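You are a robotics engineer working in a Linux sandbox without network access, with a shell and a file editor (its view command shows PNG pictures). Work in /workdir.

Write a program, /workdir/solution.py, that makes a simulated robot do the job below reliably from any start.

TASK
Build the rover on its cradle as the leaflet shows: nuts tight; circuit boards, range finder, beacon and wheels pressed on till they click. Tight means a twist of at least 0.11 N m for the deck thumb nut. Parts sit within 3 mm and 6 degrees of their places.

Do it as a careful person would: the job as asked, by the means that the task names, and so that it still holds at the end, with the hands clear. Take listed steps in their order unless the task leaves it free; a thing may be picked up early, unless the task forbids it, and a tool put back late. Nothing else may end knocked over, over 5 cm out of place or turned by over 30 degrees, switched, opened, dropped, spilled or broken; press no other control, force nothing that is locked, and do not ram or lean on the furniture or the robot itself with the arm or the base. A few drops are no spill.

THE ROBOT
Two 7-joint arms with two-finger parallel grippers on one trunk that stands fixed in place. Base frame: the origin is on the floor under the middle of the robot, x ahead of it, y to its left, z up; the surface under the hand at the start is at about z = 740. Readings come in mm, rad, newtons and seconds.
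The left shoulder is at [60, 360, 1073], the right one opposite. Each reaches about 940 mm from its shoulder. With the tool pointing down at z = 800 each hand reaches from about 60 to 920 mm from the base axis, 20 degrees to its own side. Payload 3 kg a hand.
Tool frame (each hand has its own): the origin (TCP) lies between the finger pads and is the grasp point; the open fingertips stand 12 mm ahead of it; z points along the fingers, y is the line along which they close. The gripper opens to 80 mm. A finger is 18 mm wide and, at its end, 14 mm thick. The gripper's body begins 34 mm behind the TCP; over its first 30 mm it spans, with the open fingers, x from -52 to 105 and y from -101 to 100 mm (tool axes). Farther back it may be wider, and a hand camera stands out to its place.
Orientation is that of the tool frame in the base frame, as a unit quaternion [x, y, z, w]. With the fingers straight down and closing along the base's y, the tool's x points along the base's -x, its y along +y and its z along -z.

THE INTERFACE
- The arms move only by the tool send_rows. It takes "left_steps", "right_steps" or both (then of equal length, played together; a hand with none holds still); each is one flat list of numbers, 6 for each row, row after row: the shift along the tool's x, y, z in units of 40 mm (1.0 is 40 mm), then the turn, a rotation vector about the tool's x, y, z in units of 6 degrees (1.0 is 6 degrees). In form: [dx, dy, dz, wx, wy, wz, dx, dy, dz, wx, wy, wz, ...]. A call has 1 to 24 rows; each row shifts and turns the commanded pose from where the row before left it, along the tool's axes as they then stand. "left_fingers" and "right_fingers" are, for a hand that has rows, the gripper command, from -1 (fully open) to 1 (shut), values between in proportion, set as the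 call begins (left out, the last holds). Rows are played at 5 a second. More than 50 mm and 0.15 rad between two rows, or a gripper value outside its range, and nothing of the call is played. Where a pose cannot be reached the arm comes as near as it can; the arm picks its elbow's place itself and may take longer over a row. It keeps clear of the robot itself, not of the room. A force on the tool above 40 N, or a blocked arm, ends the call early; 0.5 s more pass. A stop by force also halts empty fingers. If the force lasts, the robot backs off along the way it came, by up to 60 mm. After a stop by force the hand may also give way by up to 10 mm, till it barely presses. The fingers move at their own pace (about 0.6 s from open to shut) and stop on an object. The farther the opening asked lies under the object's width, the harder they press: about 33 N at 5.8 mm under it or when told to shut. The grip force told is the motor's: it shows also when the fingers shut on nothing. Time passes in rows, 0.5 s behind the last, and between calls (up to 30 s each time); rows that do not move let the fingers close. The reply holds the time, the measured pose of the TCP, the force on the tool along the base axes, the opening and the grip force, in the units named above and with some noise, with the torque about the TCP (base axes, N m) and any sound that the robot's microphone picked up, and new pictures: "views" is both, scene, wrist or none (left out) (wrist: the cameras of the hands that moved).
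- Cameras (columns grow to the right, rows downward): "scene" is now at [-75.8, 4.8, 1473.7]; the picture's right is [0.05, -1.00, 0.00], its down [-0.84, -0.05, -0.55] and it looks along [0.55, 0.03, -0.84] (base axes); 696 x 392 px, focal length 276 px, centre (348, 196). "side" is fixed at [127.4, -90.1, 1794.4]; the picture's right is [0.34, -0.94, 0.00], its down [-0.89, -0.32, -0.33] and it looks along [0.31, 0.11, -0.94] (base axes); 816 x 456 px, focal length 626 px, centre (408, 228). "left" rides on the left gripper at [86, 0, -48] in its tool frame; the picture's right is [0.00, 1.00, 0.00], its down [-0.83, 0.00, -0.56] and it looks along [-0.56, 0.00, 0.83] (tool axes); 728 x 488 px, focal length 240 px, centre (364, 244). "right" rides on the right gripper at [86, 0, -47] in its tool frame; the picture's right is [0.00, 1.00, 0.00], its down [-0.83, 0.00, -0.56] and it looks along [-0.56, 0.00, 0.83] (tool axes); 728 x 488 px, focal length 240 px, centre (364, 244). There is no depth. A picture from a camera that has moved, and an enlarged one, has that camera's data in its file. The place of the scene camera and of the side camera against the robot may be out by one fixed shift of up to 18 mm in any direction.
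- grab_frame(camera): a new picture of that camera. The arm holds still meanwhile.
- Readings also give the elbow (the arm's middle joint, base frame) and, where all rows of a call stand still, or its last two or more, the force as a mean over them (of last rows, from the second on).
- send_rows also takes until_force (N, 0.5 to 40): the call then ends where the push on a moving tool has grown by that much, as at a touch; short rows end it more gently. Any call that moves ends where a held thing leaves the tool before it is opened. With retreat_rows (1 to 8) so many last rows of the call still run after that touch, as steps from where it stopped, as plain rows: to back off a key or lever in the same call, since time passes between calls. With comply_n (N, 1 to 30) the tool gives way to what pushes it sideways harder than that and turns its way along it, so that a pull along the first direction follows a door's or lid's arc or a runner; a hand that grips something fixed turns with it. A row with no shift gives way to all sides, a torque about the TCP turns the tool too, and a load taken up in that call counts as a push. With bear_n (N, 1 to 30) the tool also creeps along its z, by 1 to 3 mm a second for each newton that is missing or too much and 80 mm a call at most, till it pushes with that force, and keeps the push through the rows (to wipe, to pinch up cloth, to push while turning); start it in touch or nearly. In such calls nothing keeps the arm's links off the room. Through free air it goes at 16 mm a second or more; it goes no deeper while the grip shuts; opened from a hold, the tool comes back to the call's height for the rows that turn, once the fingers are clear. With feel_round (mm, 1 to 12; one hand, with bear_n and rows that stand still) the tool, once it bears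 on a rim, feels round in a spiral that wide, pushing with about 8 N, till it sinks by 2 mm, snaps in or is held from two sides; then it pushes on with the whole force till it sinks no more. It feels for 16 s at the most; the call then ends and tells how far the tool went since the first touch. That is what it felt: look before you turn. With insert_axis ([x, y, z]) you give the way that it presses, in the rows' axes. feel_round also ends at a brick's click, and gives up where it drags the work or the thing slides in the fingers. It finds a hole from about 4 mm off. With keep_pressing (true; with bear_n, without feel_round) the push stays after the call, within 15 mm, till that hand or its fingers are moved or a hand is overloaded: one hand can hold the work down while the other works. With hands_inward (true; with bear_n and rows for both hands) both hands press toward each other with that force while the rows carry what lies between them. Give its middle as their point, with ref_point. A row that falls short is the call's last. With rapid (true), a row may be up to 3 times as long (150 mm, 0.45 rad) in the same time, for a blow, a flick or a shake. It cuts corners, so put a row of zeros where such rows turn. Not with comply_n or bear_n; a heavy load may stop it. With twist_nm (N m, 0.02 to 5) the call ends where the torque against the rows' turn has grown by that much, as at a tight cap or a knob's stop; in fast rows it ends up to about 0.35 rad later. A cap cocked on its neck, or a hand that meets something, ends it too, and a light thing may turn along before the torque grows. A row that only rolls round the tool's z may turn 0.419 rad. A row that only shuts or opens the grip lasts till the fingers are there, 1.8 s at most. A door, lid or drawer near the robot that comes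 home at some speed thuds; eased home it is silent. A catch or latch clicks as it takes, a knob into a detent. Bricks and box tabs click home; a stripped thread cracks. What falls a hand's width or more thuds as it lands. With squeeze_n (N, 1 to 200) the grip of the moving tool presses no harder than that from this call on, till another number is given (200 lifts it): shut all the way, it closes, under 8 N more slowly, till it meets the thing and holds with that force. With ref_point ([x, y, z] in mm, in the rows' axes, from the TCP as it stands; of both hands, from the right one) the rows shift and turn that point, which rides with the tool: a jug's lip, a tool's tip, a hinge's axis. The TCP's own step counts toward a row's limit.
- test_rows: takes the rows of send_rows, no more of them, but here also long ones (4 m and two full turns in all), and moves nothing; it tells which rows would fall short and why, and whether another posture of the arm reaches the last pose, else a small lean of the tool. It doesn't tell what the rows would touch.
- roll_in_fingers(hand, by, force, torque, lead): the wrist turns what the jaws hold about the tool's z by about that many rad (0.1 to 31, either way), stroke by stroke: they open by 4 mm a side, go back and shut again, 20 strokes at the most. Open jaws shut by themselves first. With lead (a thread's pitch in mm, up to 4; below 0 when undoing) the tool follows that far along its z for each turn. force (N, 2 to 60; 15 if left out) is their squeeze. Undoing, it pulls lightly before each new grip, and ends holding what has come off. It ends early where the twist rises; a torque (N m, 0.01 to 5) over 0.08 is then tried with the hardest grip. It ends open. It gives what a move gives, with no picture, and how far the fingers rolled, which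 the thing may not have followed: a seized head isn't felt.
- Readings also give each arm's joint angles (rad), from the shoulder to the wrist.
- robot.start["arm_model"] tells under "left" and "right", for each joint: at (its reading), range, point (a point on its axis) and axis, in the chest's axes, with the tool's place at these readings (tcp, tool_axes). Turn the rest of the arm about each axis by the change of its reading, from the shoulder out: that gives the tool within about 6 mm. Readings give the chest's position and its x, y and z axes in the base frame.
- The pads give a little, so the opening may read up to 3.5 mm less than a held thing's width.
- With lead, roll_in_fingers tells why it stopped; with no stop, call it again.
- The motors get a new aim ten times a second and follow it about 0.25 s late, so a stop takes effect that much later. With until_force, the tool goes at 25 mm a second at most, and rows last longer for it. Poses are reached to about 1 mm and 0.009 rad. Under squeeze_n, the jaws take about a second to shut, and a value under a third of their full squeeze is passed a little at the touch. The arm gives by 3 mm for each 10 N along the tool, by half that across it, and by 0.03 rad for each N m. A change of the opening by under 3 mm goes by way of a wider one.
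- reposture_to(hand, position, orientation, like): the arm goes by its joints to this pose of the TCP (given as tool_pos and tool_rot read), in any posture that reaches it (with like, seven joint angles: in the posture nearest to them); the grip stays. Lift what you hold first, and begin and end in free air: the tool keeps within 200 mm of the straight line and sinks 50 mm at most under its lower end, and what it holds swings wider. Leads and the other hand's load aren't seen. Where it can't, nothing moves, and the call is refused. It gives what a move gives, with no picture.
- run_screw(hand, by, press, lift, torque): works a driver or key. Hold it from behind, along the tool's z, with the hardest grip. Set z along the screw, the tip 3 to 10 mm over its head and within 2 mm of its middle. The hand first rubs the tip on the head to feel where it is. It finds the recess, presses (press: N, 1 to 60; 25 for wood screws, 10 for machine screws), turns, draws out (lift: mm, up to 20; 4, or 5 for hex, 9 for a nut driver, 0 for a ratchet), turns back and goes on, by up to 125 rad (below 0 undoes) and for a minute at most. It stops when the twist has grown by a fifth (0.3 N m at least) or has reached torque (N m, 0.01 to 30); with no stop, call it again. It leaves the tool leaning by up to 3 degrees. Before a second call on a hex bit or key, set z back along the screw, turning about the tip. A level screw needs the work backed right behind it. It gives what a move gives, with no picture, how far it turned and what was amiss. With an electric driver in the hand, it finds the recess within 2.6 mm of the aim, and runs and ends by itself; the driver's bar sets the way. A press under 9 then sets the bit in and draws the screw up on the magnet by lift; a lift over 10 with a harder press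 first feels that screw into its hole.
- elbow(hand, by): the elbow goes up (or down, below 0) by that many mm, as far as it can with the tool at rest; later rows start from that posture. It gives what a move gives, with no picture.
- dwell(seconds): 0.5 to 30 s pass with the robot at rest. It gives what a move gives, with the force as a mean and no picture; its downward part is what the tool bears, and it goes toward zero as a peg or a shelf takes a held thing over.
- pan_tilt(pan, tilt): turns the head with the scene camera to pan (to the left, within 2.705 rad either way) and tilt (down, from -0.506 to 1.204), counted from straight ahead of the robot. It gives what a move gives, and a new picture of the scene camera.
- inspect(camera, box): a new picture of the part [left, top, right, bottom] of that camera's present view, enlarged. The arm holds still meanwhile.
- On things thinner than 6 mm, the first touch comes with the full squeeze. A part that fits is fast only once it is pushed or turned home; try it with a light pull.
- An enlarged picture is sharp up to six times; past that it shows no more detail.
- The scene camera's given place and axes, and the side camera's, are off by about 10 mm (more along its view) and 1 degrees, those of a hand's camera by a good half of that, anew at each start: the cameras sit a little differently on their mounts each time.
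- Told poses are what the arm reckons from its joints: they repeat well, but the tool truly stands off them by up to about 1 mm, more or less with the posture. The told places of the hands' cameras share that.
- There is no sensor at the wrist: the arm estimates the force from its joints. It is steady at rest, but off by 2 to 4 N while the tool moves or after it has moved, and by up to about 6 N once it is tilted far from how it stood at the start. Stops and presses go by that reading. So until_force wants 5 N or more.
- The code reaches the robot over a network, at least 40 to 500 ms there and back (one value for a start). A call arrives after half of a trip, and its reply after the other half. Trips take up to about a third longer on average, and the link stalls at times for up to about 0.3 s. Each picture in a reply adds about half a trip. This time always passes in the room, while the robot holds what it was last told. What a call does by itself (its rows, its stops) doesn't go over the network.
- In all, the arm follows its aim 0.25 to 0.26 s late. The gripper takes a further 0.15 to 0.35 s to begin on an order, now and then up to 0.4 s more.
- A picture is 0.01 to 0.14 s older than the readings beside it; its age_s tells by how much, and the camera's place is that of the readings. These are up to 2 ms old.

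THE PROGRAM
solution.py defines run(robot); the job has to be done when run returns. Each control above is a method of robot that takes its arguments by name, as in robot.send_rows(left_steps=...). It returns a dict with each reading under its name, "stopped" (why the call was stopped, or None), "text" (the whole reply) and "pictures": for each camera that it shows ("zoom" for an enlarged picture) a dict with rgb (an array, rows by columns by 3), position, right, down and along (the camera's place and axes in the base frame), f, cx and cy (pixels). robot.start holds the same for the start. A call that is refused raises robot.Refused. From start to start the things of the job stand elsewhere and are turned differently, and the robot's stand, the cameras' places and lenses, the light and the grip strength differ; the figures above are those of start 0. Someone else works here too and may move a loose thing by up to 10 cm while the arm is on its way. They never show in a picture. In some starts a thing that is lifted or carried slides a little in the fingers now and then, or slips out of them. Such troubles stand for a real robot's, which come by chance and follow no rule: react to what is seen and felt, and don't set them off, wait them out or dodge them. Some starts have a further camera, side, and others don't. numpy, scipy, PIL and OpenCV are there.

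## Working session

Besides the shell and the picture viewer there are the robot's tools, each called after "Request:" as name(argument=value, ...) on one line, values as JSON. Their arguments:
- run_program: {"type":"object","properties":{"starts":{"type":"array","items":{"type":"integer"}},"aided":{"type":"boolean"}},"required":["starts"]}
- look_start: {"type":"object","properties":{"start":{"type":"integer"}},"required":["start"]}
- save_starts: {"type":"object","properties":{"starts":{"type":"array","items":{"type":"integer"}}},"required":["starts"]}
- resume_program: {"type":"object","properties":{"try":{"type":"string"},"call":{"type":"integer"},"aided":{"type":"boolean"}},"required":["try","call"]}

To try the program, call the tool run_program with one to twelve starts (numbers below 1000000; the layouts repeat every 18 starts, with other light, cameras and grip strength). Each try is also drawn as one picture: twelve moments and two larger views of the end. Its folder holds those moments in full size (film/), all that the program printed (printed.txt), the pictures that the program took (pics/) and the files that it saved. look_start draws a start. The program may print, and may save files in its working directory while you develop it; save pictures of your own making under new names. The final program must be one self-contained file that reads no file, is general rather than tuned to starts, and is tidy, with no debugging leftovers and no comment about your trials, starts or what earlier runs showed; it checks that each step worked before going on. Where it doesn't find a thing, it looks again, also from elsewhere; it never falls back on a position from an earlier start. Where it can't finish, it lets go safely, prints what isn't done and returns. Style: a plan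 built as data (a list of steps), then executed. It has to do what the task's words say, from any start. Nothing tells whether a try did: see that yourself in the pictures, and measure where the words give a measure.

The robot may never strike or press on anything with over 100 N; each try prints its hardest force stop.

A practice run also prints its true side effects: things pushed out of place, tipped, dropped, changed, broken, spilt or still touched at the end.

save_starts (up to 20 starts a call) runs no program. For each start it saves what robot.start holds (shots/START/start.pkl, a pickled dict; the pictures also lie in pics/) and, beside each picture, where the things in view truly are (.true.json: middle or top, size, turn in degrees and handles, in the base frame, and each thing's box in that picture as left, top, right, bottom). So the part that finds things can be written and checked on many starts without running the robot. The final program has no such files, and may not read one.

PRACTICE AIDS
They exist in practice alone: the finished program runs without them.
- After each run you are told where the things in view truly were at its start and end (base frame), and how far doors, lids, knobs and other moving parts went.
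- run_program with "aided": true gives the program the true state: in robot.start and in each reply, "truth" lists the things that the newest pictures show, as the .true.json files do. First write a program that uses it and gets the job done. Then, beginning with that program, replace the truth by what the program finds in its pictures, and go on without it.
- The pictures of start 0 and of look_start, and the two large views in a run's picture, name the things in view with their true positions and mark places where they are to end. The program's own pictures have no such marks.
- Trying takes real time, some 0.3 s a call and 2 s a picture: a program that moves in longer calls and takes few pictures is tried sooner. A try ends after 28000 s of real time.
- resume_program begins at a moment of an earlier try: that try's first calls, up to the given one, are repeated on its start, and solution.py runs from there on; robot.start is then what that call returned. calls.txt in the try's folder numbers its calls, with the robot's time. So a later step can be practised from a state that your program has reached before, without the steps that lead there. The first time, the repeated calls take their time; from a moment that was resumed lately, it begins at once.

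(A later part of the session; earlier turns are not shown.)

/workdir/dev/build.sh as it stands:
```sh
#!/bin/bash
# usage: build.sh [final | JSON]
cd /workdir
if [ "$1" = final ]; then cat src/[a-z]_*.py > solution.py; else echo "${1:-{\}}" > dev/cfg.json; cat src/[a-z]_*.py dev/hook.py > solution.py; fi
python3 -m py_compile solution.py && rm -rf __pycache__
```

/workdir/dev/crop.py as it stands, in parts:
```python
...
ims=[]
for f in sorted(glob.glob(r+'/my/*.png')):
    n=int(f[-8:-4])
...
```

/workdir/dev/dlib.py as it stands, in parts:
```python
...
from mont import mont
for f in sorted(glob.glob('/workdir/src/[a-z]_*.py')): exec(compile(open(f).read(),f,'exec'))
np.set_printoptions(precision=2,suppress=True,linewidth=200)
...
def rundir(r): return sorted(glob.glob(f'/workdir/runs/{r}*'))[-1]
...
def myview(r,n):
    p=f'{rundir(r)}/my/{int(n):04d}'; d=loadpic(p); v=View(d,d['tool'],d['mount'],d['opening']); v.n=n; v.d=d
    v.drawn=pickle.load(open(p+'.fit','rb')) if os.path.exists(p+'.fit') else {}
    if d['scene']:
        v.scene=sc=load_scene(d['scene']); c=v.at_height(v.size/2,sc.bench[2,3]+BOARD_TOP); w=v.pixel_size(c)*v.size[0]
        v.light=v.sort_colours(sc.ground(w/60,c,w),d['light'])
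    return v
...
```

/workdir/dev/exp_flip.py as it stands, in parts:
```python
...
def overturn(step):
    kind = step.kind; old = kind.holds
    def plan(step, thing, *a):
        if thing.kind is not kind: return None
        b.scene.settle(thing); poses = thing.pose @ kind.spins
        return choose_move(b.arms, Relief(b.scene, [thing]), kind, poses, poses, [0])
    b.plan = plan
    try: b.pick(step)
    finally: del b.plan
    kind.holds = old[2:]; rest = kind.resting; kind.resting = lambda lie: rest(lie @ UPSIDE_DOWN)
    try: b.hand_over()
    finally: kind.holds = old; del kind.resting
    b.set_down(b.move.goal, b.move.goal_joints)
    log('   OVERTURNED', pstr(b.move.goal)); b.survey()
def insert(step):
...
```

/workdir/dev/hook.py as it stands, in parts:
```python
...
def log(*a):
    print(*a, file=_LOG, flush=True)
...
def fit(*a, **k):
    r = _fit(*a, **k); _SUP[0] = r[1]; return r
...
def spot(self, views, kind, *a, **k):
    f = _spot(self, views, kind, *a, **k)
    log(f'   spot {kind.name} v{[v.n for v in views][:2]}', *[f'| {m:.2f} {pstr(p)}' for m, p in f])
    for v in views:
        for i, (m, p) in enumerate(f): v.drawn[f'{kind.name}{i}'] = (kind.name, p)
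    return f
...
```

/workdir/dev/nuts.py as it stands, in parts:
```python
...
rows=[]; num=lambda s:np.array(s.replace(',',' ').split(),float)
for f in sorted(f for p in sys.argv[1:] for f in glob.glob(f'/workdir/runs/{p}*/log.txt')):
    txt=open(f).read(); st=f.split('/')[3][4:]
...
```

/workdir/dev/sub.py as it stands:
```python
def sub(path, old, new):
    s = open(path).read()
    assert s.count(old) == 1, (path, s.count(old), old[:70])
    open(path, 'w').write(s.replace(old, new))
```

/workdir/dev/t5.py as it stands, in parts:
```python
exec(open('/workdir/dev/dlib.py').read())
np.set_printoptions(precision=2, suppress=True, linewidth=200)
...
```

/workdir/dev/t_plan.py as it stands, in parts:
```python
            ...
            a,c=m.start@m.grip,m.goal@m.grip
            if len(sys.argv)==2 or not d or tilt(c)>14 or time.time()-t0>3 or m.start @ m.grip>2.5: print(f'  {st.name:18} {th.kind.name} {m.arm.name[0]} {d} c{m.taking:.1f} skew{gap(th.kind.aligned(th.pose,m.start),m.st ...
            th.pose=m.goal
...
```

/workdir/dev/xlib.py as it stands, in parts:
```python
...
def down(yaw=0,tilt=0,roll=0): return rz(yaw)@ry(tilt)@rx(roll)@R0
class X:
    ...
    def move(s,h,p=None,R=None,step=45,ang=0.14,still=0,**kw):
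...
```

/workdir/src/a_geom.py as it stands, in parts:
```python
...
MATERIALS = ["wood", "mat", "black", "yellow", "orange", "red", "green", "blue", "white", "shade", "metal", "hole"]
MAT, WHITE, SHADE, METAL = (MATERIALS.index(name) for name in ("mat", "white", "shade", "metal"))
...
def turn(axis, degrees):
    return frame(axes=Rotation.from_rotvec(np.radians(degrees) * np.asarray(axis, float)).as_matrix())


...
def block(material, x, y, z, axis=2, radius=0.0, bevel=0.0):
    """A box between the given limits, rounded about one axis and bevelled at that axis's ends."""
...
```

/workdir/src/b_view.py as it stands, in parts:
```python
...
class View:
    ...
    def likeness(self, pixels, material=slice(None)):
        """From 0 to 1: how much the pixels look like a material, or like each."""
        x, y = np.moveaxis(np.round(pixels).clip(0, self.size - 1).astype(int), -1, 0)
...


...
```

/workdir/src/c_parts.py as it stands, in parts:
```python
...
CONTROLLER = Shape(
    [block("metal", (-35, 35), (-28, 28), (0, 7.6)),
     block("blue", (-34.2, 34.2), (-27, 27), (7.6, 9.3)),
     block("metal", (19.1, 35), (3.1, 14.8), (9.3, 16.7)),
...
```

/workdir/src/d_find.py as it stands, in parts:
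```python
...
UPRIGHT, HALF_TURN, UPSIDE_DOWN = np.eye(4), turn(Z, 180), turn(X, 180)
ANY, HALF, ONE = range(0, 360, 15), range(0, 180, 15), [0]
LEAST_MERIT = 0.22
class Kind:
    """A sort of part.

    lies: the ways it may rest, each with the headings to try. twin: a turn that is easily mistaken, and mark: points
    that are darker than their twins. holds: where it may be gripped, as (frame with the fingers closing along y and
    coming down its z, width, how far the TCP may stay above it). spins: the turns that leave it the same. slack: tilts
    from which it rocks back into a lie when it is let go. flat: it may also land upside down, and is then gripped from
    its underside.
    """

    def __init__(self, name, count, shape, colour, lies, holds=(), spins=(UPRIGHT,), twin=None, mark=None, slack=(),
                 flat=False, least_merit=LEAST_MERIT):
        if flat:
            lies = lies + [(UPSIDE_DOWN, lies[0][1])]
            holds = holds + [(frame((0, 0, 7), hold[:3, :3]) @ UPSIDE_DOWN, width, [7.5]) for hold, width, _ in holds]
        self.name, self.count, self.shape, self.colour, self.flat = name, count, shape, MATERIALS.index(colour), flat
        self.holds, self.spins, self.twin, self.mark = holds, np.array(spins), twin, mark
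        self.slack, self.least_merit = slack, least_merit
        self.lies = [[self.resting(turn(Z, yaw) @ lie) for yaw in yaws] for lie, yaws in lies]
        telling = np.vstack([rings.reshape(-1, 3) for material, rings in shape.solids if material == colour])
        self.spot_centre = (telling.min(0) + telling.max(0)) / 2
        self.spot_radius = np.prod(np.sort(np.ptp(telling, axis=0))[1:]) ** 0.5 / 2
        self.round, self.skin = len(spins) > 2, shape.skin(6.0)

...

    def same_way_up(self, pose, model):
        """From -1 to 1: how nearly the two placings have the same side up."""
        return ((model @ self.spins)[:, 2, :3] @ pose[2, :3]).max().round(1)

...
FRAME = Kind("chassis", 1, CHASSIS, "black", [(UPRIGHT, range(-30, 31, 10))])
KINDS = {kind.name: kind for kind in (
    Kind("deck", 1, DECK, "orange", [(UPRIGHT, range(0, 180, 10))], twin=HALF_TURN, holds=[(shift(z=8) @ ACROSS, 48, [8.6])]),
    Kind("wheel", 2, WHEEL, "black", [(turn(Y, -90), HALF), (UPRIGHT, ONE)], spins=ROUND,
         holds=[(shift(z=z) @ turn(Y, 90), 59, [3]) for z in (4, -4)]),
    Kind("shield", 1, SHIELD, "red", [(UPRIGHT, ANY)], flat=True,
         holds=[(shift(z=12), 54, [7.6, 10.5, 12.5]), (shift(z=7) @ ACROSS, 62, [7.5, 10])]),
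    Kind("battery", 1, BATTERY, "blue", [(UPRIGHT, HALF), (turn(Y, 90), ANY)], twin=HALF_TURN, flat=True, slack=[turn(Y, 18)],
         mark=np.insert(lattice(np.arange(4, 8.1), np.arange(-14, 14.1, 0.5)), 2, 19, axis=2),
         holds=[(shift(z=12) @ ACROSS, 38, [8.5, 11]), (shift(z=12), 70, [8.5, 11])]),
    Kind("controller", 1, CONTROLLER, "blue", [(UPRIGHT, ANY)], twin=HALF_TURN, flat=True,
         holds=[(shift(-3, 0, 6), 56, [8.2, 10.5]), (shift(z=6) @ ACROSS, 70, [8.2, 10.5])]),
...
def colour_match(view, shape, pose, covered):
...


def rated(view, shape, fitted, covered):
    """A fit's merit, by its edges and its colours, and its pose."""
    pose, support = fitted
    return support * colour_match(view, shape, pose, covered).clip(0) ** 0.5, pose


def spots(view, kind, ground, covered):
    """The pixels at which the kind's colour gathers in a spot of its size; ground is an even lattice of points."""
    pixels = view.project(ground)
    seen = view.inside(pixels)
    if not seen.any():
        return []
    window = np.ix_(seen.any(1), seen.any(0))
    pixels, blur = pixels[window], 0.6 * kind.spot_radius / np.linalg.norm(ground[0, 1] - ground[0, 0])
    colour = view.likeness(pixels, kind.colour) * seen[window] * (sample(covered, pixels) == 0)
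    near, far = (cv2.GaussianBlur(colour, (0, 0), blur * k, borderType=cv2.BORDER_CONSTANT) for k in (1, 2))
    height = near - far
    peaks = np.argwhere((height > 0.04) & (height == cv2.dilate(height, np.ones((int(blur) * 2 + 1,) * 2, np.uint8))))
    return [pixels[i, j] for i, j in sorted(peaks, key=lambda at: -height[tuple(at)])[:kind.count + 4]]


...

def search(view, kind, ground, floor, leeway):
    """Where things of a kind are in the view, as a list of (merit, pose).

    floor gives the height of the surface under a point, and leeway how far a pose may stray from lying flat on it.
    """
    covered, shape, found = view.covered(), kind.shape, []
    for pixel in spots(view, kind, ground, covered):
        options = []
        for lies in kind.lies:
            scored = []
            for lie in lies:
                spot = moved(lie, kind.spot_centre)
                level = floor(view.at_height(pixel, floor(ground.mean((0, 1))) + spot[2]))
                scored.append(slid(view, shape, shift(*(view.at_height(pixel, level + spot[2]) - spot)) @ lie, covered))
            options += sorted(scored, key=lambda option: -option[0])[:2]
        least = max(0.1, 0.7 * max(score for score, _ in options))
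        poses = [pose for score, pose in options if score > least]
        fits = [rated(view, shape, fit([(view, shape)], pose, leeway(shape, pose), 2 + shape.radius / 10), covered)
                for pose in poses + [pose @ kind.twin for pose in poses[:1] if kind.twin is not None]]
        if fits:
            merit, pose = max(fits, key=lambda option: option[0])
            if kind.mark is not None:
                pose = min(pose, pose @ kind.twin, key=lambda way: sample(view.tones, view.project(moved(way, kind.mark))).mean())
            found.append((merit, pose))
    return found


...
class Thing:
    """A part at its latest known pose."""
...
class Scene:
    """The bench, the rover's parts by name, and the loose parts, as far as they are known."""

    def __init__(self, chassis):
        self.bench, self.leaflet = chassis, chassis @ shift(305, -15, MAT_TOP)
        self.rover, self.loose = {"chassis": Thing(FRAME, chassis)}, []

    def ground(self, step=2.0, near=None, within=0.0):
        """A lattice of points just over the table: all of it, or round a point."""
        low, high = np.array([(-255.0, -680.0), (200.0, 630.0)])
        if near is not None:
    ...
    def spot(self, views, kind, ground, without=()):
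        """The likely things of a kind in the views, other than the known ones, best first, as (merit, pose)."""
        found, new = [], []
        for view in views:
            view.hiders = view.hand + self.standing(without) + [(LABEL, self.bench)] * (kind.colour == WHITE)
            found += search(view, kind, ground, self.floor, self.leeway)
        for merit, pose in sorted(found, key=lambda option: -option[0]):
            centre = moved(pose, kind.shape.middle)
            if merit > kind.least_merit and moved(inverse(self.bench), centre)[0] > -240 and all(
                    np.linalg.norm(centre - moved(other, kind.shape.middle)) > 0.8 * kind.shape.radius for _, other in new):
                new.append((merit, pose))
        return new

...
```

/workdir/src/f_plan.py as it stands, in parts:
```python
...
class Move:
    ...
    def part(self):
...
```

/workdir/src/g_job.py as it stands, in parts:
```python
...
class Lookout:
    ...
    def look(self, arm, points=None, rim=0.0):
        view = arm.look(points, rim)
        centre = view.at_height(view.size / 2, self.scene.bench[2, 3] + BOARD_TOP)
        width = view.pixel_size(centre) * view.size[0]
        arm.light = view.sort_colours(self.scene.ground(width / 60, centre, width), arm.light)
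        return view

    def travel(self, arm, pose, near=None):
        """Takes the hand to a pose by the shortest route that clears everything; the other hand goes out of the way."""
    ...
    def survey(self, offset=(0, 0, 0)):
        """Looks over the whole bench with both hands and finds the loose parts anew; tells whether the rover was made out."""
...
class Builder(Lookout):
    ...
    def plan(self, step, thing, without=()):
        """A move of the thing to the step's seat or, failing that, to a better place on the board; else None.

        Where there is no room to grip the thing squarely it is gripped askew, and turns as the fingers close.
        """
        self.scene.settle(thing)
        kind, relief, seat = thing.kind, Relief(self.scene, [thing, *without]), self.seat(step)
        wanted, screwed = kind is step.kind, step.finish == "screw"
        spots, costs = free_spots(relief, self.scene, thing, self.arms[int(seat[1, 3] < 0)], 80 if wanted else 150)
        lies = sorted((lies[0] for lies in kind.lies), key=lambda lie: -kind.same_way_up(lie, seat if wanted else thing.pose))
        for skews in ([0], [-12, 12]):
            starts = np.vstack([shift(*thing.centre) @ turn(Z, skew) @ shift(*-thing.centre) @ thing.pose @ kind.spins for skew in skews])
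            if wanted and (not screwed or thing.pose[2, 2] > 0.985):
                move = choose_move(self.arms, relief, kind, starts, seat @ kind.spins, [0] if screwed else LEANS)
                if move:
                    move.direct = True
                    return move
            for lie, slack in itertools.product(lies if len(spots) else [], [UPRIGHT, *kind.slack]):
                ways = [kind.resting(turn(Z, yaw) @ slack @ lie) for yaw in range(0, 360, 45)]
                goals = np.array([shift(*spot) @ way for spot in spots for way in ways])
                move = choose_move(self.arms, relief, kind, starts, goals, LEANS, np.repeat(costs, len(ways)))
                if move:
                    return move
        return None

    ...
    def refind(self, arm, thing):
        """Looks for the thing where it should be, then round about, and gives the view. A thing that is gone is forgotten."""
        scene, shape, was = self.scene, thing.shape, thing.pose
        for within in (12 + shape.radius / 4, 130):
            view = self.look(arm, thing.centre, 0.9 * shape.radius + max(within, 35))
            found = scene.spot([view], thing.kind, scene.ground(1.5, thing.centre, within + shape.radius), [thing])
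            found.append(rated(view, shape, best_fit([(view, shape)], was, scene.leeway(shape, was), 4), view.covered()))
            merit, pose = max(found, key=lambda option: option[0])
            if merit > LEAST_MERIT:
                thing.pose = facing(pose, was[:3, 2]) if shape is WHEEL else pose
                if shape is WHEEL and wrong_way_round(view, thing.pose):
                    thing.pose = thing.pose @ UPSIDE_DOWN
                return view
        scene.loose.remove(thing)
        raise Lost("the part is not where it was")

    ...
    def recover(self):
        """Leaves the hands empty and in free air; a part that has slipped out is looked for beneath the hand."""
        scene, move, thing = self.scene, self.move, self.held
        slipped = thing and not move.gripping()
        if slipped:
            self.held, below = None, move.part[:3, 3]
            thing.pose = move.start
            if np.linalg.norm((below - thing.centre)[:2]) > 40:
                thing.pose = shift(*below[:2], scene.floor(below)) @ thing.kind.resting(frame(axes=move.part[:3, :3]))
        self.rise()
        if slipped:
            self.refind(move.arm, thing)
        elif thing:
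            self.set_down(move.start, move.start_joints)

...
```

```bash
cd /workdir; python3 - <<'E'
exec(open('dev/sub.py').read())
sub('src/d_find.py', '''flat: it may also land upside down, and is then gripped from
    its underside.''', '''underside: the colour that a flat part shows if it has
    landed upside down.''')
sub('src/d_find.py', '''                 flat=False, least_merit=LEAST_MERIT):
        if flat:''', '''                 underside=None, least_merit=LEAST_MERIT):
        if underside:''')
sub('src/d_find.py', '''        self.name, self.count, self.shape, self.colour, self.flat = name, count, shape, MATERIALS.index(colour), flat
''', '''        self.name, self.count, self.shape, self.flat = name, count, shape, bool(underside)
        self.colours = {MATERIALS.index(material) for material in (colour, underside or colour)}
''')
sub('src/d_find.py', '''[(UPRIGHT, ANY)], flat=True,''', '''[(UPRIGHT, ANY)], underside="red",''')
sub('src/d_find.py', '''twin=HALF_TURN, flat=True, slack''', '''twin=HALF_TURN, underside="blue", slack''')
sub('src/d_find.py', '''twin=HALF_TURN, flat=True,''', '''twin=HALF_TURN, underside="shade",''')
sub('src/d_find.py', '''def spots(view, kind, ground, covered):
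    """The pixels at which the kind's colour gathers in a spot of its size;''', '''def spots(view, kind, material, ground, covered):
    """The pixels at which a material's colour gathers in a spot of the kind's size;''')
sub('src/d_find.py', '''view.likeness(pixels, kind.colour)''', '''view.likeness(pixels, material)''')
sub('src/d_find.py', '''    for pixel in spots(view, kind, ground, covered):''', '''    for pixel in (pixel for material in kind.colours for pixel in spots(view, kind, material, ground, covered)):''')
sub('src/d_find.py', '''(kind.colour == WHITE)''', '''(WHITE in kind.colours)''')
sub('src/c_parts.py', '''    [block("metal", (-35, 35), (-28, 28), (0, 7.6)),
''', '''    [block("shade", (-35, 35), (-28, 28), (0, 7.6)),
     block("metal", (-25.5, 25.5), (-19.5, 19.5), (-0.03, 1)),
''')
E
cat > dev/t6.py <<'E'
# usage: t6.py SRC run... : re-spot flat kinds in first surveys / refind views and print
import sys; SRC=sys.argv[1]
exec(open('/workdir/dev/dlib.py').read().replace('/workdir/src/','/workdir/'+SRC+'/'))
import re
np.set_printoptions(precision=1, suppress=True, linewidth=200)
def pstr(T): return f"{T[:3,3]} up{T[2,2]:.1f} {np.degrees(np.arctan2(T[1,0],T[0,0])):.0f}"
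for run in sys.argv[2:]:
    L=open(rundir(run)+'/log.txt').read()
    ms=re.findall(r'spot controller v\[(\d+), (\d+)\]',L)
    for k,m in enumerate(ms[:2]):
        ns=sorted(int(f[-8:-4]) for f in glob.glob(rundir(run)+'/my/*.png')); i=ns.index(int(m[0])); ns=ns[i:i+4]+ns[i+5:i+9]
        vs=[myview(run,n) for n in ns]; sc=vs[-1].scene; sc.loose=[]
        for name in ('shield','battery','controller'):
            if any(t.kind.name==name for t in sc.rover.values()): continue
            t0=time.time(); f=sc.spot(vs,KINDS[name],sc.ground())
            print(run,k,name,*[f'| {m:.2f} {pstr(p)}' for m,p in f],f'{time.time()-t0:.1f}s',flush=True)
            if f: sc.loose.append(Thing(KINDS[name],f[0][1]))
E
(python3 dev/t6.py src 026_start235 026_start231 021_start18{1,3,4,5,6,8} > v/a.txt &  python3 dev/t6.py src_old8 026_start235 026_start231 021_start18{1,3,4,5,6,8} > v/b.txt; wait); paste -d'\n' v/a.txt v/b.txt | cut -c5-200 | head -80
```

```text
start235 0 shield | 0.38 [531.7 -90.8 745.2] up1.0 -91 1.0s
start235 0 shield | 0.38 [531.7 -90.8 745.2] up1.0 -91 0.7s
start235 0 battery | 0.71 [ 677.  -255.6  747.7] up1.0 95 | 0.28 [ 557.3 -465.8  760.9] up-1.0 -80 3.7s
start235 0 battery | 0.71 [ 677.  -255.6  747.7] up1.0 95 1.5s
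start235 0 controller | 0.43 [ 551.3 -466.8  733.7] up1.0 10 15.7s
start235 0 controller | 0.46 [ 551.3 -467.   733.4] up1.0 10 1.0s
start235 1 shield | 0.40 [532.3 -91.5 745. ] up1.0 -91 2.5s
start235 1 shield | 0.40 [532.3 -91.5 745. ] up1.0 -91 1.6s
start235 1 battery | 0.68 [ 590.  -261.1  748.1] up1.0 94 3.4s
start235 1 battery | 0.68 [ 590.  -261.1  748.1] up1.0 94 1.7s
start235 1 controller | 0.56 [580.3 361.1 754.7] up-1.0 0 13.6s
start235 1 controller 0.4s
start231 0 shield | 0.56 [ 569.2 -260.4  745.4] up1.0 -41 2.3s
start231 0 shield | 0.56 [ 569.2 -260.4  745.4] up1.0 -41 1.2s
start231 0 battery | 0.58 [ 496.1 -388.3  737.6] up1.0 -82 | 0.28 [354.9   5.7 750.3] up-1.0 -37 | 0.28 [ 378.3 -225.3  754.9] up-1.0 8 3.2s
start231 0 battery | 0.58 [ 496.1 -388.3  737.6] up1.0 -82 1.3s
start231 0 controller | 0.40 [ 384.7 -224.6  745. ] up1.0 100 14.9s
start231 0 controller | 0.42 [ 383.5 -224.5  742.3] up1.0 99 1.4s
start231 1 shield | 0.57 [ 568.8 -260.2  747.2] up1.0 -41 | 0.27 [754.4 414.9 758.5] up-1.0 -101 3.1s
start231 1 shield | 0.57 [ 568.8 -260.2  747.2] up1.0 -41 1.7s
start231 1 battery | 0.58 [400.9 399.1 758.5] up-1.0 -25 1.3s
start231 1 battery | 0.28 [400.6 398.9 739.5] up1.0 -25 0.5s
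start231 1 controller | 0.53 [519.9 429.8 758. ] up-1.0 120 14.9s
start231 1 controller 0.6s
start181 0 shield | 0.43 [525.2 -89.  753.7] up-0.9 86 | 0.24 [867.  366.7 749. ] up-0.9 84 1.1s
start181 0 shield | 0.42 [531.7 -90.8 744.9] up1.0 -91 0.6s
start181 0 battery | 0.73 [ 677.2 -255.5  746.6] up1.0 95 | 0.31 [ 553.7 -471.7  746.3] up-1.0 -84 3.8s
start181 0 battery | 0.73 [ 677.2 -255.5  746.6] up1.0 95 1.5s
start181 0 controller | 0.43 [ 551.5 -466.7  734. ] up1.0 10 13.3s
start181 0 controller | 0.46 [ 551.4 -466.8  733.9] up1.0 10 0.9s
start183 0 shield | 0.48 [ 473.3 -298.1  737.8] up1.0 7 | 0.26 [860.4 419.  747.7] up-1.0 -101 2.0s
start183 0 shield | 0.48 [ 473.3 -298.1  737.8] up1.0 7 1.1s
start183 0 battery | 0.58 [ 718.  -382.   737.2] up1.0 102 | 0.23 [ 749.2 -223.7  753.1] up-1.0 -22 2.7s
start183 0 battery | 0.58 [ 718.  -382.   737.2] up1.0 102 1.4s
start183 0 controller | 0.42 [ 744.7 -220.8  742.6] up1.0 69 13.6s
start183 0 controller | 0.45 [ 744.8 -220.7  742.1] up1.0 69 1.7s
start184 0 shield | 0.52 [ 455.3 -508.3  736.4] up1.0 -110 | 0.26 [714.5 268.7 748.6] up-1.0 -99 1.2s
start184 0 shield | 0.52 [ 455.3 -508.3  736.4] up1.0 -110 0.6s
start184 0 battery | 0.55 [ 591.9 -455.   745.2] up1.0 71 | 0.23 [ 329.6 -392.8  753.5] up-1.0 -19 2.7s
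start184 0 battery | 0.55 [ 591.9 -455.   745.2] up1.0 71 1.4s
start184 0 controller | 0.41 [ 338.4 -394.   744.9] up1.0 67 14.1s
start184 0 controller | 0.39 [ 337.6 -394.2  743. ] up1.0 67 1.2s
start185 0 shield | 0.54 [ 576.3 -380.7  743.2] up1.0 94 | 0.25 [761.9 269.2 745.1] up-1.0 -100 2.8s
start185 0 shield | 0.54 [ 576.3 -380.7  743.2] up1.0 94 2.5s
start185 0 battery | 0.60 [ 719.8 -442.   740.6] up1.0 173 | 0.24 [ 542.8 -605.1  755.3] up-1.0 26 2.1s
start185 0 battery | 0.60 [ 719.8 -442.   740.6] up1.0 173 1.1s
start185 0 controller | 0.46 [ 545.7 -609.2  735.2] up1.0 116 | 0.26 [ 786.7 -349.1  751.5] up-0.9 2 | 0.22 [ 770.6 -114.9  741. ] up-0.9 -92 15.3s
start185 0 controller | 0.48 [ 545.6 -609.6  734.5] up1.0 115 1.1s
start186 0 shield | 0.49 [ 441.2 -455.2  735.6] up1.0 -66 1.9s
start186 0 shield | 0.49 [ 441.2 -455.2  735.6] up1.0 -66 1.3s
start186 0 battery | 0.60 [ 713.  -373.5  741.2] up1.0 177 | 0.27 [ 603.6 -478.5  748.9] up-1.0 -134 2.1s
start186 0 battery | 0.60 [ 713.  -373.5  741.2] up1.0 177 0.9s
start186 0 controller | 0.48 [ 603.8 -470.8  736.8] up1.0 -44 12.4s
start186 0 controller | 0.51 [ 603.8 -471.   736.5] up1.0 -44 1.0s
start186 1 shield | 0.49 [ 441.5 -454.6  736.9] up1.0 -66 2.1s
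start186 1 shield | 0.49 [ 441.5 -454.6  736.9] up1.0 -66 1.1s
start186 1 controller | 0.48 [ 603.5 -470.4  737.8] up1.0 -44 13.0s
start186 1 controller | 0.51 [ 603.4 -470.4  737.8] up1.0 -44 0.9s
start188 0 shield | 0.57 [ 500.2 -346.1  743.1] up1.0 111 | 0.26 [756.8 367.7 751.8] up-1.0 -101 2.2s
start188 0 shield | 0.57 [ 500.2 -346.1  743.1] up1.0 111 1.6s
start188 0 battery | 0.64 [ 601.1 -288.8  745.3] up1.0 164 3.0s
start188 0 battery | 0.64 [ 601.1 -288.8  745.3] up1.0 164 1.5s
start188 0 controller | 0.47 [ 599.8 -434.4  738.2] up1.0 -73 14.2s
start188 0 controller | 0.49 [ 599.8 -434.7  737.7] up1.0 -73 1.0s
```

```bash
cd /workdir; python3 - <<'E'
exec(open('dev/sub.py').read())
sub('src/d_find.py', '''underside: the colour that a flat part shows if it has
    landed upside down.''', '''tumbles: further lies of a flat part, in which it may land if it
    falls, and underside: the colour that it then shows.''')
sub('src/d_find.py', '''                 underside=None, least_merit=LEAST_MERIT):
        if underside:
            lies = lies + [(UPSIDE_DOWN, lies[0][1])]
''', '''                 tumbles=(), underside=None, least_merit=LEAST_MERIT):
        if tumbles:
            lies = lies + [(lie, ANY) for lie in tumbles]
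''')
sub('src/d_find.py', '''shape, bool(underside)
        self.colours = {MATERIALS.index(material) for material in (colour, underside or colour)}
''', '''shape, bool(tumbles)
        self.colours = [MATERIALS.index(material) for material in (colour, underside) if material]
''')
sub('src/d_find.py', '''[(UPRIGHT, ANY)], underside="red",''', '''[(UPRIGHT, ANY)], tumbles=[UPSIDE_DOWN],''')
sub('src/d_find.py', '''[(UPRIGHT, HALF), (turn(Y, 90), ANY)], twin=HALF_TURN, underside="blue", slack''', '''[(UPRIGHT, HALF)], twin=HALF_TURN, tumbles=[UPSIDE_DOWN, turn(Y, 90)], slack''')
sub('src/d_find.py', '''twin=HALF_TURN, underside="shade",''', '''twin=HALF_TURN, tumbles=[UPSIDE_DOWN], underside="shade",''')
sub('src/d_find.py', '''def rated(view, shape, fitted, covered):
    """A fit's merit, by its edges and its colours, and its pose."""
    pose, support = fitted
    return support * colour_match(view, shape, pose, covered).clip(0) ** 0.5, pose''', '''def rated(view, kind, fitted, covered):
    """A fit's merit, by its edges and its colours, and its pose. The plain faces of a flat part suit too many things."""
    pose, support = fitted
    return support * colour_match(view, kind.shape, pose, covered).clip(0) ** 0.5 * (0.7 if kind.flat and pose[2, 2] < 0.5 else 1), pose''')
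sub('src/d_find.py', '''def search(view, kind, ground, floor, leeway):''', '''def search(view, kind, ground, floor, leeway, upset=False):''')
sub('src/d_find.py', '''may stray from lying flat on it.
    """
    covered, shape, found = view.covered(), kind.shape, []
    for pixel in (pixel for material in kind.colours for pixel in spots(view, kind, material, ground, covered)):
        options = []
        for lies in kind.lies:''', '''may stray from lying flat on it.
    A flat part is taken to be the right way up unless it may have been upset.
    """
    covered, shape, found, ways = view.covered(), kind.shape, [], slice(1 if kind.flat and not upset else None)
    for pixel in (pixel for material in kind.colours[ways] for pixel in spots(view, kind, material, ground, covered)):
        options = []
        for lies in kind.lies[ways]:''')
sub('src/d_find.py', '''rated(view, shape, fit(''', '''rated(view, kind, fit(''')
sub('src/d_find.py', '''self.floor, self.leeway)''', '''self.floor, self.leeway, kind in self.upset)''')
sub('src/d_find.py', '''"""The bench, the rover's parts by name, and the loose parts, as far as they are known."""''', '''"""The bench, the rover's parts by name and the loose parts, as far as they are known, and the kinds that may have been upset."""''')
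sub('src/d_find.py', '''self.rover, self.loose = {"chassis": Thing(FRAME, chassis)}, []''', '''self.rover, self.loose, self.upset = {"chassis": Thing(FRAME, chassis)}, [], set()''')
sub('src/g_job.py', '''rated(view, shape, best_fit''', '''rated(view, thing.kind, best_fit''')
sub('src/g_job.py', '''                return view
        scene.loose.remove(thing)''', '''                return view
            scene.upset.add(thing.kind)
        scene.loose.remove(thing)''')
sub('src/g_job.py', '''            self.held, below = None, move.part[:3, 3]
''', '''            self.held, below = None, move.part[:3, 3]
            scene.upset.add(thing.kind)
''')
E
grep -n "rated(" src/*.py dev/*.py | cut -c1-120
cat > dev/t7.py <<'E'
# near views of flat parts, with the tumbled lies allowed: is the right one chosen?
exec(open('/workdir/dev/dlib.py').read())
import re
np.set_printoptions(precision=1, suppress=True, linewidth=200)
def pstr(T): return f"{T[:3,3]} up{T[2,2]:.1f} {np.degrees(np.arctan2(T[1,0],T[0,0])):.0f}"
for run in sys.argv[1:]:
    L=open(rundir(run)+'/log.txt').read()
    for name,n,rest in re.findall(r'spot (controller|shield|battery) v\[(\d+)\](.*)',L):
        v=myview(run,n); sc=v.scene; K=KINDS[name]; ts=[t for t in sc.loose if t.kind is K]
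        if not ts: continue
        t=ts[0]; sc.upset.add(K); t0=time.time()
        f=sc.spot([v],K,sc.ground(1.5,t.centre,12+1.25*K.shape.radius),[t])
        print(run[4:],n,name,rest[:7],'was',pstr(t.pose),'->',*[f'| {m:.2f} {pstr(p)}' for m,p in f],f'{time.time()-t0:.1f}s',flush=True)
E
(python3 dev/t7.py 026_start235 026_start231 021_start18{1,3} > v/a.txt &  python3 dev/t7.py 021_start18{4,5,6,7,8,9} > v/b.txt; wait); cat v/a.txt v/b.txt | sed 's/  */ /g; s/\[ /[/g'| cut -c6-170 | head -70
```

```text
src/d_find.py:107:def rated(view, kind, fitted, covered):
src/d_find.py:156:        fits = [rated(view, kind, fit([(view, shape)], pose, leeway(shape, pose), 2 + shape.radius / 1
src/g_job.py:235:            found.append(rated(view, thing.kind, best_fit([(view, shape)], was, scene.leeway(shape, was
235 28 battery | 0.60 was [676.6 -255.7 750.3] up1.0 95 -> | 0.60 [675.9 -257.1 748. ] up1.0 95 0.4s
235 34 controller | 0.41 was [551.9 -465.9 739.7] up1.0 10 -> | 0.40 [552.8 -465.7 739.6] up1.0 9 0.6s
235 37 controller | 0.42 was [552.8 -465.7 741.1] up1.0 9 -> | 0.40 [552.8 -465.4 738.9] up1.0 9 0.6s
235 75 controller was [580.3 361. 758.2] up-1.0 0 -> | 0.39 [580.2 361. 757.3] up-1.0 -0 0.2s
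235 99 controller | 0.43 was [691. -329.4 748.5] up1.0 15 -> | 0.43 [690.3 -329.3 747.3] up1.0 15 0.8s
235 114 shield | 0.42 was [532.1 -91.2 743.8] up1.0 -91 -> | 0.42 [533. -94.7 749.5] up1.0 -91 0.3s
235 117 shield | 0.43 was [533. -94.7 749.5] up1.0 -91 -> | 0.43 [533.2 -94.5 749.3] up1.0 -91 0.3s
235 126 shield | 0.42 was [532.4 -94.5 750.8] up1.0 -91 -> | 0.42 [533. -95. 748.] up1.0 -91 0.3s
235 129 battery | 0.67 was [589.9 -260.9 750.1] up1.0 94 -> | 0.67 [589.9 -261.5 747.2] up1.0 94 0.3s
235 160 battery | 0.74 was [585. -315.8 766.5] up0.2 -114 -> | 0.52 [573.8 -326.4 766.4] up-0.0 170 0.2s
235 162 battery | 0.73 was [573.8 -326.4 769.3] up-0.0 170 -> | 0.51 [585.9 -314.4 766.6] up0.0 160 0.2s
235 164 battery | 0.73 was [586.1 -314.4 768.9] up0.0 159 -> | 0.51 [574.2 -326.9 766.9] up-0.0 99 0.2s
235 166 battery | 0.67 was [573.6 -326.8 769.2] up-0.0 33 -> | 0.47 [574. -326.6 766.1] up-0.0 -107 0.2s
235 183 battery | 0.64 was [561. -499.9 760.3] up-1.0 -0 -> | 0.45 [561.6 -499.7 758.3] up-1.0 -180 0.2s
235 200 battery | 0.69 was [564.4 -319.5 772.6] up-0.3 -0 -> | 0.48 [572.7 -319.6 766.4] up-0.0 99 0.5s
235 217 battery | 0.60 was [550.1 -240.3 749.2] up1.0 90 -> | 0.60 [551.2 -239.9 748.2] up1.0 90 0.4s
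231 28 battery | 0.67 was [496.7 -387.3 742.6] up1.0 -82 -> | 0.67 [497. -388.3 740. ] up1.0 -81 0.4s
231 49 controller | 0.38 was [385.8 -224.8 749.2] up1.0 100 -> | 0.37 [386.2 -225.8 747.8] up1.0 100 0.8s
231 90 controller was [519.7 430.7 758.8] up-1.0 -60 -> | 0.39 [519.4 431.2 757.8] up-1.0 -60 0.2s
231 114 controller | 0.41 was [569.5 -440.5 741.1] up1.0 -105 -> | 0.41 [569.1 -440.3 739.1] up1.0 -105 0.5s
231 128 shield | 0.49 was [568.8 -260.2 747.2] up1.0 -41 -> | 0.49 [569.1 -260.8 747.7] up1.0 -41 0.3s
231 147 shield was [475.9 148.5 778.9] up0.5 -121 -> 0.0s
231 148 shield was [475.9 148.5 778.9] up0.5 -121 -> 0.0s
181 28 battery | 0.62 was [676.8 -255.7 749.8] up1.0 95 -> | 0.62 [677.9 -256.9 747.6] up1.0 95 0.4s
183 28 battery | 0.63 was [717.7 -381. 740.9] up1.0 102 -> | 0.63 [717. -381.9 739.3] up1.0 102 0.2s
183 334 controller | 0.45 was [744.9 -221.1 749.6] up1.0 69 -> | 0.45 [742.4 -222.5 746.9] up1.0 69 0.9s
183 353 shield | 0.47 was [474.6 -297.6 744. ] up1.0 7 -> | 0.47 [472.3 -299.4 744.6] up1.0 0 0.2s
184 28 battery | 0.64 was [591.2 -454.5 751.3] up1.0 71 -> | 0.64 [592.6 -454.1 747.9] up1.0 71 0.4s
184 364 controller | 0.45 was [339.5 -393.8 748.9] up1.0 67 -> | 0.44 [334.1 -396.2 747.5] up1.0 67 1.2s
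184 373 controller | 0.47 was [334. -396.2 748. ] up1.0 67 -> | 0.46 [334.9 -397.5 747.8] up1.0 68 1.2s
184 376 controller | 0.42 was [334.9 -397.5 747.2] up1.0 68 -> | 0.42 [335. -397.1 747.1] up1.0 67 1.4s
184 394 shield | 0.44 was [455.6 -507.2 743.3] up1.0 -110 -> | 0.44 [452.5 -507.7 744. ] up1.0 -106 0.2s
185 28 battery | 0.66 was [718.5 -441.5 744.3] up1.0 173 -> | 0.66 [717.4 -442.2 744. ] up1.0 174 0.2s
185 305 controller | 0.38 was [545.6 -607.1 739. ] up1.0 115 -> | 0.38 [544.7 -607.5 738.8] up1.0 116 0.5s
185 322 shield | 0.51 was [576. -380.8 746.5] up1.0 94 -> | 0.51 [574.7 -383.9 747.4] up1.0 94 0.2s
186 28 battery | 0.66 was [712.3 -373. 744.1] up1.0 178 -> | 0.66 [712. -373.2 744.2] up1.0 178 0.2s
186 338 controller | 0.47 was [603.5 -469.1 739.7] up1.0 -44 -> | 0.48 [603.6 -469.4 739.9] up1.0 -44 0.4s
186 355 shield | 0.53 was [442.1 -455.7 733.7] up1.0 -66 -> | 0.53 [442. -453.3 739.3] up1.0 -66 0.2s
187 28 battery | 0.61 was [666.4 -271.2 750.7] up1.0 -76 -> | 0.61 [665.4 -271. 747.3] up1.0 -76 0.4s
187 317 controller | 0.36 was [814.1 -306.9 739.5] up1.0 -81 -> | 0.35 [812.7 -307.3 739.5] up1.0 -82 0.5s
187 335 shield | 0.47 was [651.4 -391.9 736.5] up1.0 -116 -> | 0.47 [651.2 -391.3 739.4] up1.0 -116 0.2s
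187 343 shield was [624.8 -2.3 741.5] up1.0 -1 -> 0.0s
187 344 shield was [624.8 -2.3 741.5] up1.0 -1 -> 0.0s
188 28 battery | 0.64 was [601. -288.6 750.8] up1.0 164 -> | 0.64 [600.1 -288.7 747.1] up1.0 164 0.4s
188 311 controller | 0.37 was [599.6 -433.8 739.2] up1.0 -73 -> | 0.36 [600.5 -435.1 739.4] up1.0 -73 0.5s
188 329 shield | 0.53 was [500.4 -345.8 742.7] up1.0 111 -> | 0.53 [499.8 -348.9 747.6] up1.0 111 0.2s
189 28 battery | 0.63 was [619.8 -283.8 749.3] up1.0 -143 -> | 0.63 [618.5 -284. 747.5] up1.0 -143 0.4s
189 324 controller | 0.45 was [423.7 -420.2 744.4] up1.0 118 -> | 0.46 [423.6 -421.1 744.3] up1.0 119 0.5s
189 341 shield | 0.49 was [383.1 -279.5 743.8] up1.0 31 -> | 0.49 [384.6 -281.1 747.7] up1.0 31 0.2s
```

```bash
cd /workdir; python3 - <<'E'
exec(open('dev/sub.py').read())
sub('dev/exp_flip.py', '''    log('   OVERTURNED', pstr(b.move.goal)); b.survey()''', '''    log('   OVERTURNED', pstr(b.move.goal)); b.scene.upset.add(kind); b.scene.loose = [t for t in b.scene.loose if t.kind is not kind]; b.survey()''')
E
dev/build.sh '{"exp":"exp_flip.py","flip":["battery","shield"],"per":{"237":{"flip":["shield","controller"]}}}'
```

```text
(no output)
```

Request:
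run_program(starts=[231,237])

```text
start 231: the program ran to its end; ended at 415 s after 183 calls; force stops 0; side effects: none; picture: runs/027_start231/film.png
truly, at the start (base frame, mm): gear motor middle [531.0, 156.0, 759.0], turned 91.0 degrees; gear motor middle [532.0, -155.0, 759.0], turned 90.0 degrees; battery pack middle [497.0, -388.0, 749.0], turned -171.0 degrees; deck spacer middle [389.0, 327.0, 759.0], turned 47.0 degrees; deck spacer middle [474.0, 259.0, 759.0], turned 134.0 degrees; deck spacer middle [646.0, 77.0, 759.0], turned -180.0 degrees; deck spacer middle [689.0, 107.0, 759.0], turned 161.0 degrees; rover deck middle [590.0, 262.0, 764.0], turned -90.0 degrees; deck thumb nut middle [553.0, -79.0, 754.0], turned 11.0 degrees; deck thumb nut middle [442.0, -100.0, 754.0], turned 114.0 degrees; deck thumb nut middle [610.0, -102.0, 754.0], turned 104.0 degrees; deck thumb nut middle [611.0, -194.0, 754.0], turned 95.0 degrees; rover controller middle [386.0, -226.0, 757.0], turned 10.0 degrees; motor shield middle [569.0, -261.0, 757.0], turned -131.0 degrees; range finder middle [358.0, -12.0, 749.0], turned -124.0 degrees; rover beacon middle [499.0, -206.0, 765.0], turned 52.0 degrees
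truly, at the end (base frame, mm): gear motor middle [531.0, 156.0, 759.0], turned 89.0 degrees; gear motor middle [532.0, -155.0, 759.0], turned 91.0 degrees; battery pack middle [454.0, 446.0, 759.0], turned 134.0 degrees; deck spacer middle [389.0, 327.0, 759.0], turned 47.0 degrees; deck spacer middle [474.0, 259.0, 759.0], turned 134.0 degrees; deck spacer middle [646.0, 77.0, 759.0], turned -180.0 degrees; deck spacer middle [689.0, 107.0, 759.0], turned 161.0 degrees; rover deck middle [590.0, 262.0, 764.0], turned -90.0 degrees; deck thumb nut middle [553.0, -79.0, 754.0], turned 11.0 degrees; deck thumb nut middle [442.0, -100.0, 754.0], turned 114.0 degrees; deck thumb nut middle [610.0, -102.0, 754.0], turned 104.0 degrees; deck thumb nut middle [611.0, -194.0, 754.0], turned 95.0 degrees; rover controller middle [386.0, -226.0, 757.0], turned 10.0 degrees; motor shield middle [640.0, -280.0, 757.0], turned -75.0 degrees; range finder middle [358.0, -12.0, 749.0], turned -124.0 degrees; rover beacon middle [499.0, -206.0, 765.0], turned 52.0 degrees
44 as refused: it found no way there; nothing moved;

start 237: the program ran to its end; ended at 214 s after 108 calls; force stops 0; side effects: none; picture: runs/027_start237/film.png
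truly, at the start (base frame, mm): gear motor middle [631.0, 156.0, 759.0], turned 84.0 degrees; gear motor middle [632.0, -155.0, 759.0], turned 97.0 degrees; battery pack middle [717.0, -383.0, 749.0], turned 11.0 degrees; deck spacer middle [458.0, 175.0, 751.0], turned 82.0 degrees; deck spacer middle [497.0, 297.0, 759.0], turned 10.0 degrees; deck spacer middle [602.0, 352.0, 746.0], turned 2.0 degrees; deck spacer middle [482.0, -9.0, 759.0], turned 50.0 degrees; rover deck middle [752.0, 305.0, 763.0], turned 103.0 degrees; deck thumb nut middle [623.0, -385.0, 746.0], turned 156.0 degrees; deck thumb nut middle [462.0, -242.0, 746.0], turned -20.0 degrees; deck thumb nut middle [835.0, -287.0, 746.0], turned -155.0 degrees; deck thumb nut middle [626.0, -200.0, 754.0], turned -59.0 degrees; rover controller middle [743.0, -222.0, 757.0], turned -21.0 degrees; motor shield middle [474.0, -297.0, 755.0], turned -84.0 degrees; range finder middle [531.0, -68.0, 769.0], turned 163.0 degrees; rover beacon middle [499.0, -168.0, 765.0], turned 28.0 degrees
truly, at the end (base frame, mm): gear motor middle [631.0, 156.0, 759.0], turned 89.0 degrees; gear motor middle [632.0, -155.0, 759.0], turned 91.0 degrees; battery pack middle [717.0, -383.0, 749.0], turned 11.0 degrees; deck spacer middle [458.0, 175.0, 751.0], turned 82.0 degrees; deck spacer middle [497.0, 297.0, 759.0], turned 10.0 degrees; deck spacer middle [602.0, 352.0, 746.0], turned 2.0 degrees; deck spacer middle [482.0, -9.0, 759.0], turned 50.0 degrees; rover deck middle [752.0, 305.0, 763.0], turned 103.0 degrees; deck thumb nut middle [623.0, -385.0, 746.0], turned 156.0 degrees; deck thumb nut middle [462.0, -242.0, 746.0], turned -20.0 degrees; deck thumb nut middle [835.0, -287.0, 746.0], turned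 -155.0 degrees; deck thumb nut middle [626.0, -200.0, 754.0], turned -59.0 degrees; rover controller middle [579.0, -281.0, 757.0], turned -150.0 degrees; motor shield middle [474.0, -297.0, 755.0], turned -84.0 degrees; range finder middle [531.0, -68.0, 769.0], turned 163.0 degrees; rover beacon middle [499.0, -168.0, 765.0], turned 28.0 degrees
27 no grip is within reach;
```

```bash
cd /workdir; grep -h "TROUBLE\|OVERT\|WOULD\|FAILED\|Error\|REFUSED\|===" runs/027*/log.txt | cut -c1-200 | head -60
```

```text
   !! TROUBLE reposture_to was refused: it found no way there; nothing moved
#44 reposture_to REFUSED reposture_to was refused: it found no way there; nothing moved [529.82 400.51 815.68] [-0.09  0.29  0.    2.49  0.    0.36 -2.7 ]
   OVERTURNED [529.82 400.51 760.18] [-180.    0. -150.]
=== xbattery after call 65 real 170s cpu 44s
   WOULD INSERT [447.6  438.35 759.  ] [  16.3  -89.4 -151.6]
   OVERTURNED [569.54 400.43 757.81] [180.   0. -60.]
=== xshield after call 140 real 396s cpu 69s
   WOULD INSERT [ 639.94 -279.8   747.73] [ 0.  0. 15.]
=== end real 488s cpu 76s
   !! TROUBLE no grip is within reach
FAILED shield no grip is within reach
   OVERTURNED [568.45 450.4  756.38] [180.   0. -60.]
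=== xcontroller after call 65 real 171s cpu 56s
   WOULD INSERT [ 579.13 -279.83  747.28] [  0.   0. -60.]
=== end real 271s cpu 63s
```

```bash
cd /workdir; python3 - <<'E'
exec(open('dev/sub.py').read())
sub('src/d_find.py', '''    def same_way_up(self, pose, model):''', '''    def tumbled(self, pose):
        return self.flat and pose[2, 2] < 0.5

    def same_way_up(self, pose, model):''')
sub('src/d_find.py', '''(0.7 if kind.flat and pose[2, 2] < 0.5 else 1)''', '''(0.7 if kind.tumbled(pose) else 1)''')
sub('src/g_job.py', '''            if wanted and (not screwed or thing.pose[2, 2] > 0.985):''', '''            if wanted and not kind.tumbled(thing.pose) and (not screwed or thing.pose[2, 2] > 0.985):''')
E
for f in runs/0{15,18,19,20,21,26}*/log.txt; do awk -v f=${f:5:12} '/^=== /{s=$2" "$3} /^#/{pp=p; p=$0} /TROUBLE.*(held thing left|slipped out)/{ match(p,/-> \[[^]]*\]/); a=substr(p,RSTART,RLENGTH); match(pp,/-> \[[^]]*\]/); split(p,w," "); printf "%s %s: %s %s %s", f, s, w[3], substr(pp,RSTART+3,RLENGTH-3), a; n=1; next} n&&/spot.*\|/{ sub(/^ *spot /,""); print "  ", substr($0,1,60); n=0} END{if(n) print ""}' $f; done | sed 's/  */ /g; s/\[ /[/g' | cut -c1-190
```

```text
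015_start100 rear right: repost [682.9, 109.1, 829.3] -> [683.2, 109.2, 830.1] spacer v[128] | 0.43 [683.54 109. 759.14] [0.5 -0.4 2.5]
015_start102 deck after: send_r [539.6, 212.3, 772.2] -> [539.6, 212.5, 832.3] deck v[176] | 0.57 [539.05 212.26 755.34] [0.3 0.1 0. ]
015_start108 battery after: send_r [476.9, -233.5, 767.9] -> [476.4, -233.4, 828.0] battery v[36] | 0.65 [476.99 -232.73 747. ] [-0.2 0. 
015_start108 controller after: send_r [434.8, -437.7, 754.2] -> [435.1, -437.6, 814.2] controller v[357] | 0.49 [432.34 -434.97 739.49] [-0.3 -
018_start122 rear right: repost [585.1, -262.5, 822.8] -> [585.2, -262.4, 822.7] nut v[280] | 0.45 [585.13 -262.59 747.12] [-0.1 -0. -1.2]
018_start123 battery after: repost [496.9, -387.5, 819.5] -> [505.4, -374.3, 820.5] battery v[37] | 0.61 [501.47 -417.8 739.48] [-0.1 -0.3 
018_start123 range finder: send_r [650.7, -298.2, 775.0] -> [650.6, -298.3, 835.0] finder v[457] | 0.56 [644.79 -291.43 755.55] [33.2 -89.
018_start123 range finder: repost [612.5, -280.0, 828.9] -> [613.2, -281.1, 850.6] finder v[543] | 0.37 [578.5 -292.28 753.32] [-10.3 89.3 
018_start129 right wheel: send_r [698.3, 296.1, 760.1] -> [729.6, -85.4, 824.1] wheel v[443] | 0.48 [726.46 -76.01 777.56] [90. -1.3 -0.9]
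019_start152 left wheel: send_r [626.6, -352.0, 759.8] -> [626.3, 29.4, 823.9] wheel v[426, 427] | 0.56 [593.45 169.83 760.12] [-0.1 -1.5 -
019_start152 right wheel: send_r [599.8, 167.5, 760.2] -> [625.3, -134.0, 824.9] wheel v[505] | 0.51 [623.07 -129.82 778.34] [-91.4 -87.2 1
019_start155 left motor: repost [435.4, 147.7, 829.7] -> [436.2, 145.9, 829.7] motor v[59] | 0.44 [430.84 147.36 758.67] [0.7 0.5 -0.3]
019_start155 controller after: repost [447.6, -253.9, 821.7] -> [446.7, -253.2, 831.7] controller v[346] | 0.48 [444.44 -250.38 747.85] [0. -
019_start159 left wheel: send_r [628.8, -302.8, 760.7] -> [630.7, 78.9, 824.4] wheel v[436] | 0.50 [631.2 75.22 779.05] [84.6 -88.9 5.
019_start159 right wheel: send_r [607.7, 296.7, 760.7] -> [632.8, -84.0, 824.6] wheel v[485] | 0.50 [634.32 -122.15 763.72] [-12.1 0.2 
019_start160 left motor: repost [537.6, 98.3, 828.2] -> [539.3, 96.5, 828.6] motor v[62] | 0.44 [532.58 98.1 757.76] [-0.1 -0.4 -0.2]
019_start160 front left: repost [582.4, -363.2, 822.7] -> [500.6, -9.3, 871.1] wheel v[325, 326] | 0.47 [639.31 97.83 781.08] [69.1 -89.1
019_start160 left wheel: send_r [619.8, -276.5, 760.1] -> [624.0, 25.8, 823.3] wheel v[512] | 0.42 [634.39 122.63 764.21] [-13.1 0.1 0.
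019_start160 right wheel: send_r [601.3, 244.6, 760.8] -> [622.4, -136.7, 823.7] wheel v[587, 588] | 0.44 [564.66 -323.86 779.22] [-117. 
020_start165 left motor: repost [636.1, 148.2, 828.9] -> [645.1, 138.0, 829.9] motor v[59] | 0.44 [630.73 148.1 758.02] [0.9 0. -0. ]
020_start174 deck after: send_r [540.7, 212.6, 773.0] -> [541.0, 212.2, 832.8] deck v[185] | 0.57 [542.96 211.19 756.04] [0.1 -0.1 -1. ]
020_start175 front left: repost [422.2, 297.9, 828.7] -> [436.9, 264.2, 834.5] spacer v[142] | 0.44 [422.99 297.69 758.54] [0. 0.1 -2.6]
020_start175 rear left: send_r [588.4, 39.0, 874.8] -> [587.7, 38.6, 843.7] nut v[620] | 0.48 [509.94 94.68 762.28] [-25.5 88.6 55.2]
021_start184 deck after: send_r [616.8, 146.8, 771.8] -> [626.1, 148.2, 831.1] deck v[185] | 0.59 [615.57 147.15 753.34] [-0.5 -8.7 -17
021_start184 controller after: repost [337.0, -398.0, 824.6] -> [338.9, -397.1, 824.3] controller v[373] | 0.47 [334.9 -397.53 747.87] [-0. -0.
021_start184 range finder: repost [396.4, -64.5, 886.5] -> [437.9, -111.8, 885.9] finder v[440] | 0.28 [381.37 7.39 751.5 ] [-95.4 89.7 -
021_start187 shield after: repost [650.3, -391.7, 822.8] -> [624.8, -2.3, 897.5] wheel v[349, 350] | 0.45 [689.91 -149.94 777.67] [46.7 -8
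026_start235 xcontroller after: repost [532.3, -94.7, 825.7] -> [532.3, -94.6, 825.5] shield v[126] | 0.42 [533.02 -95.03 748. ] [0.4 -0.2 -90
```

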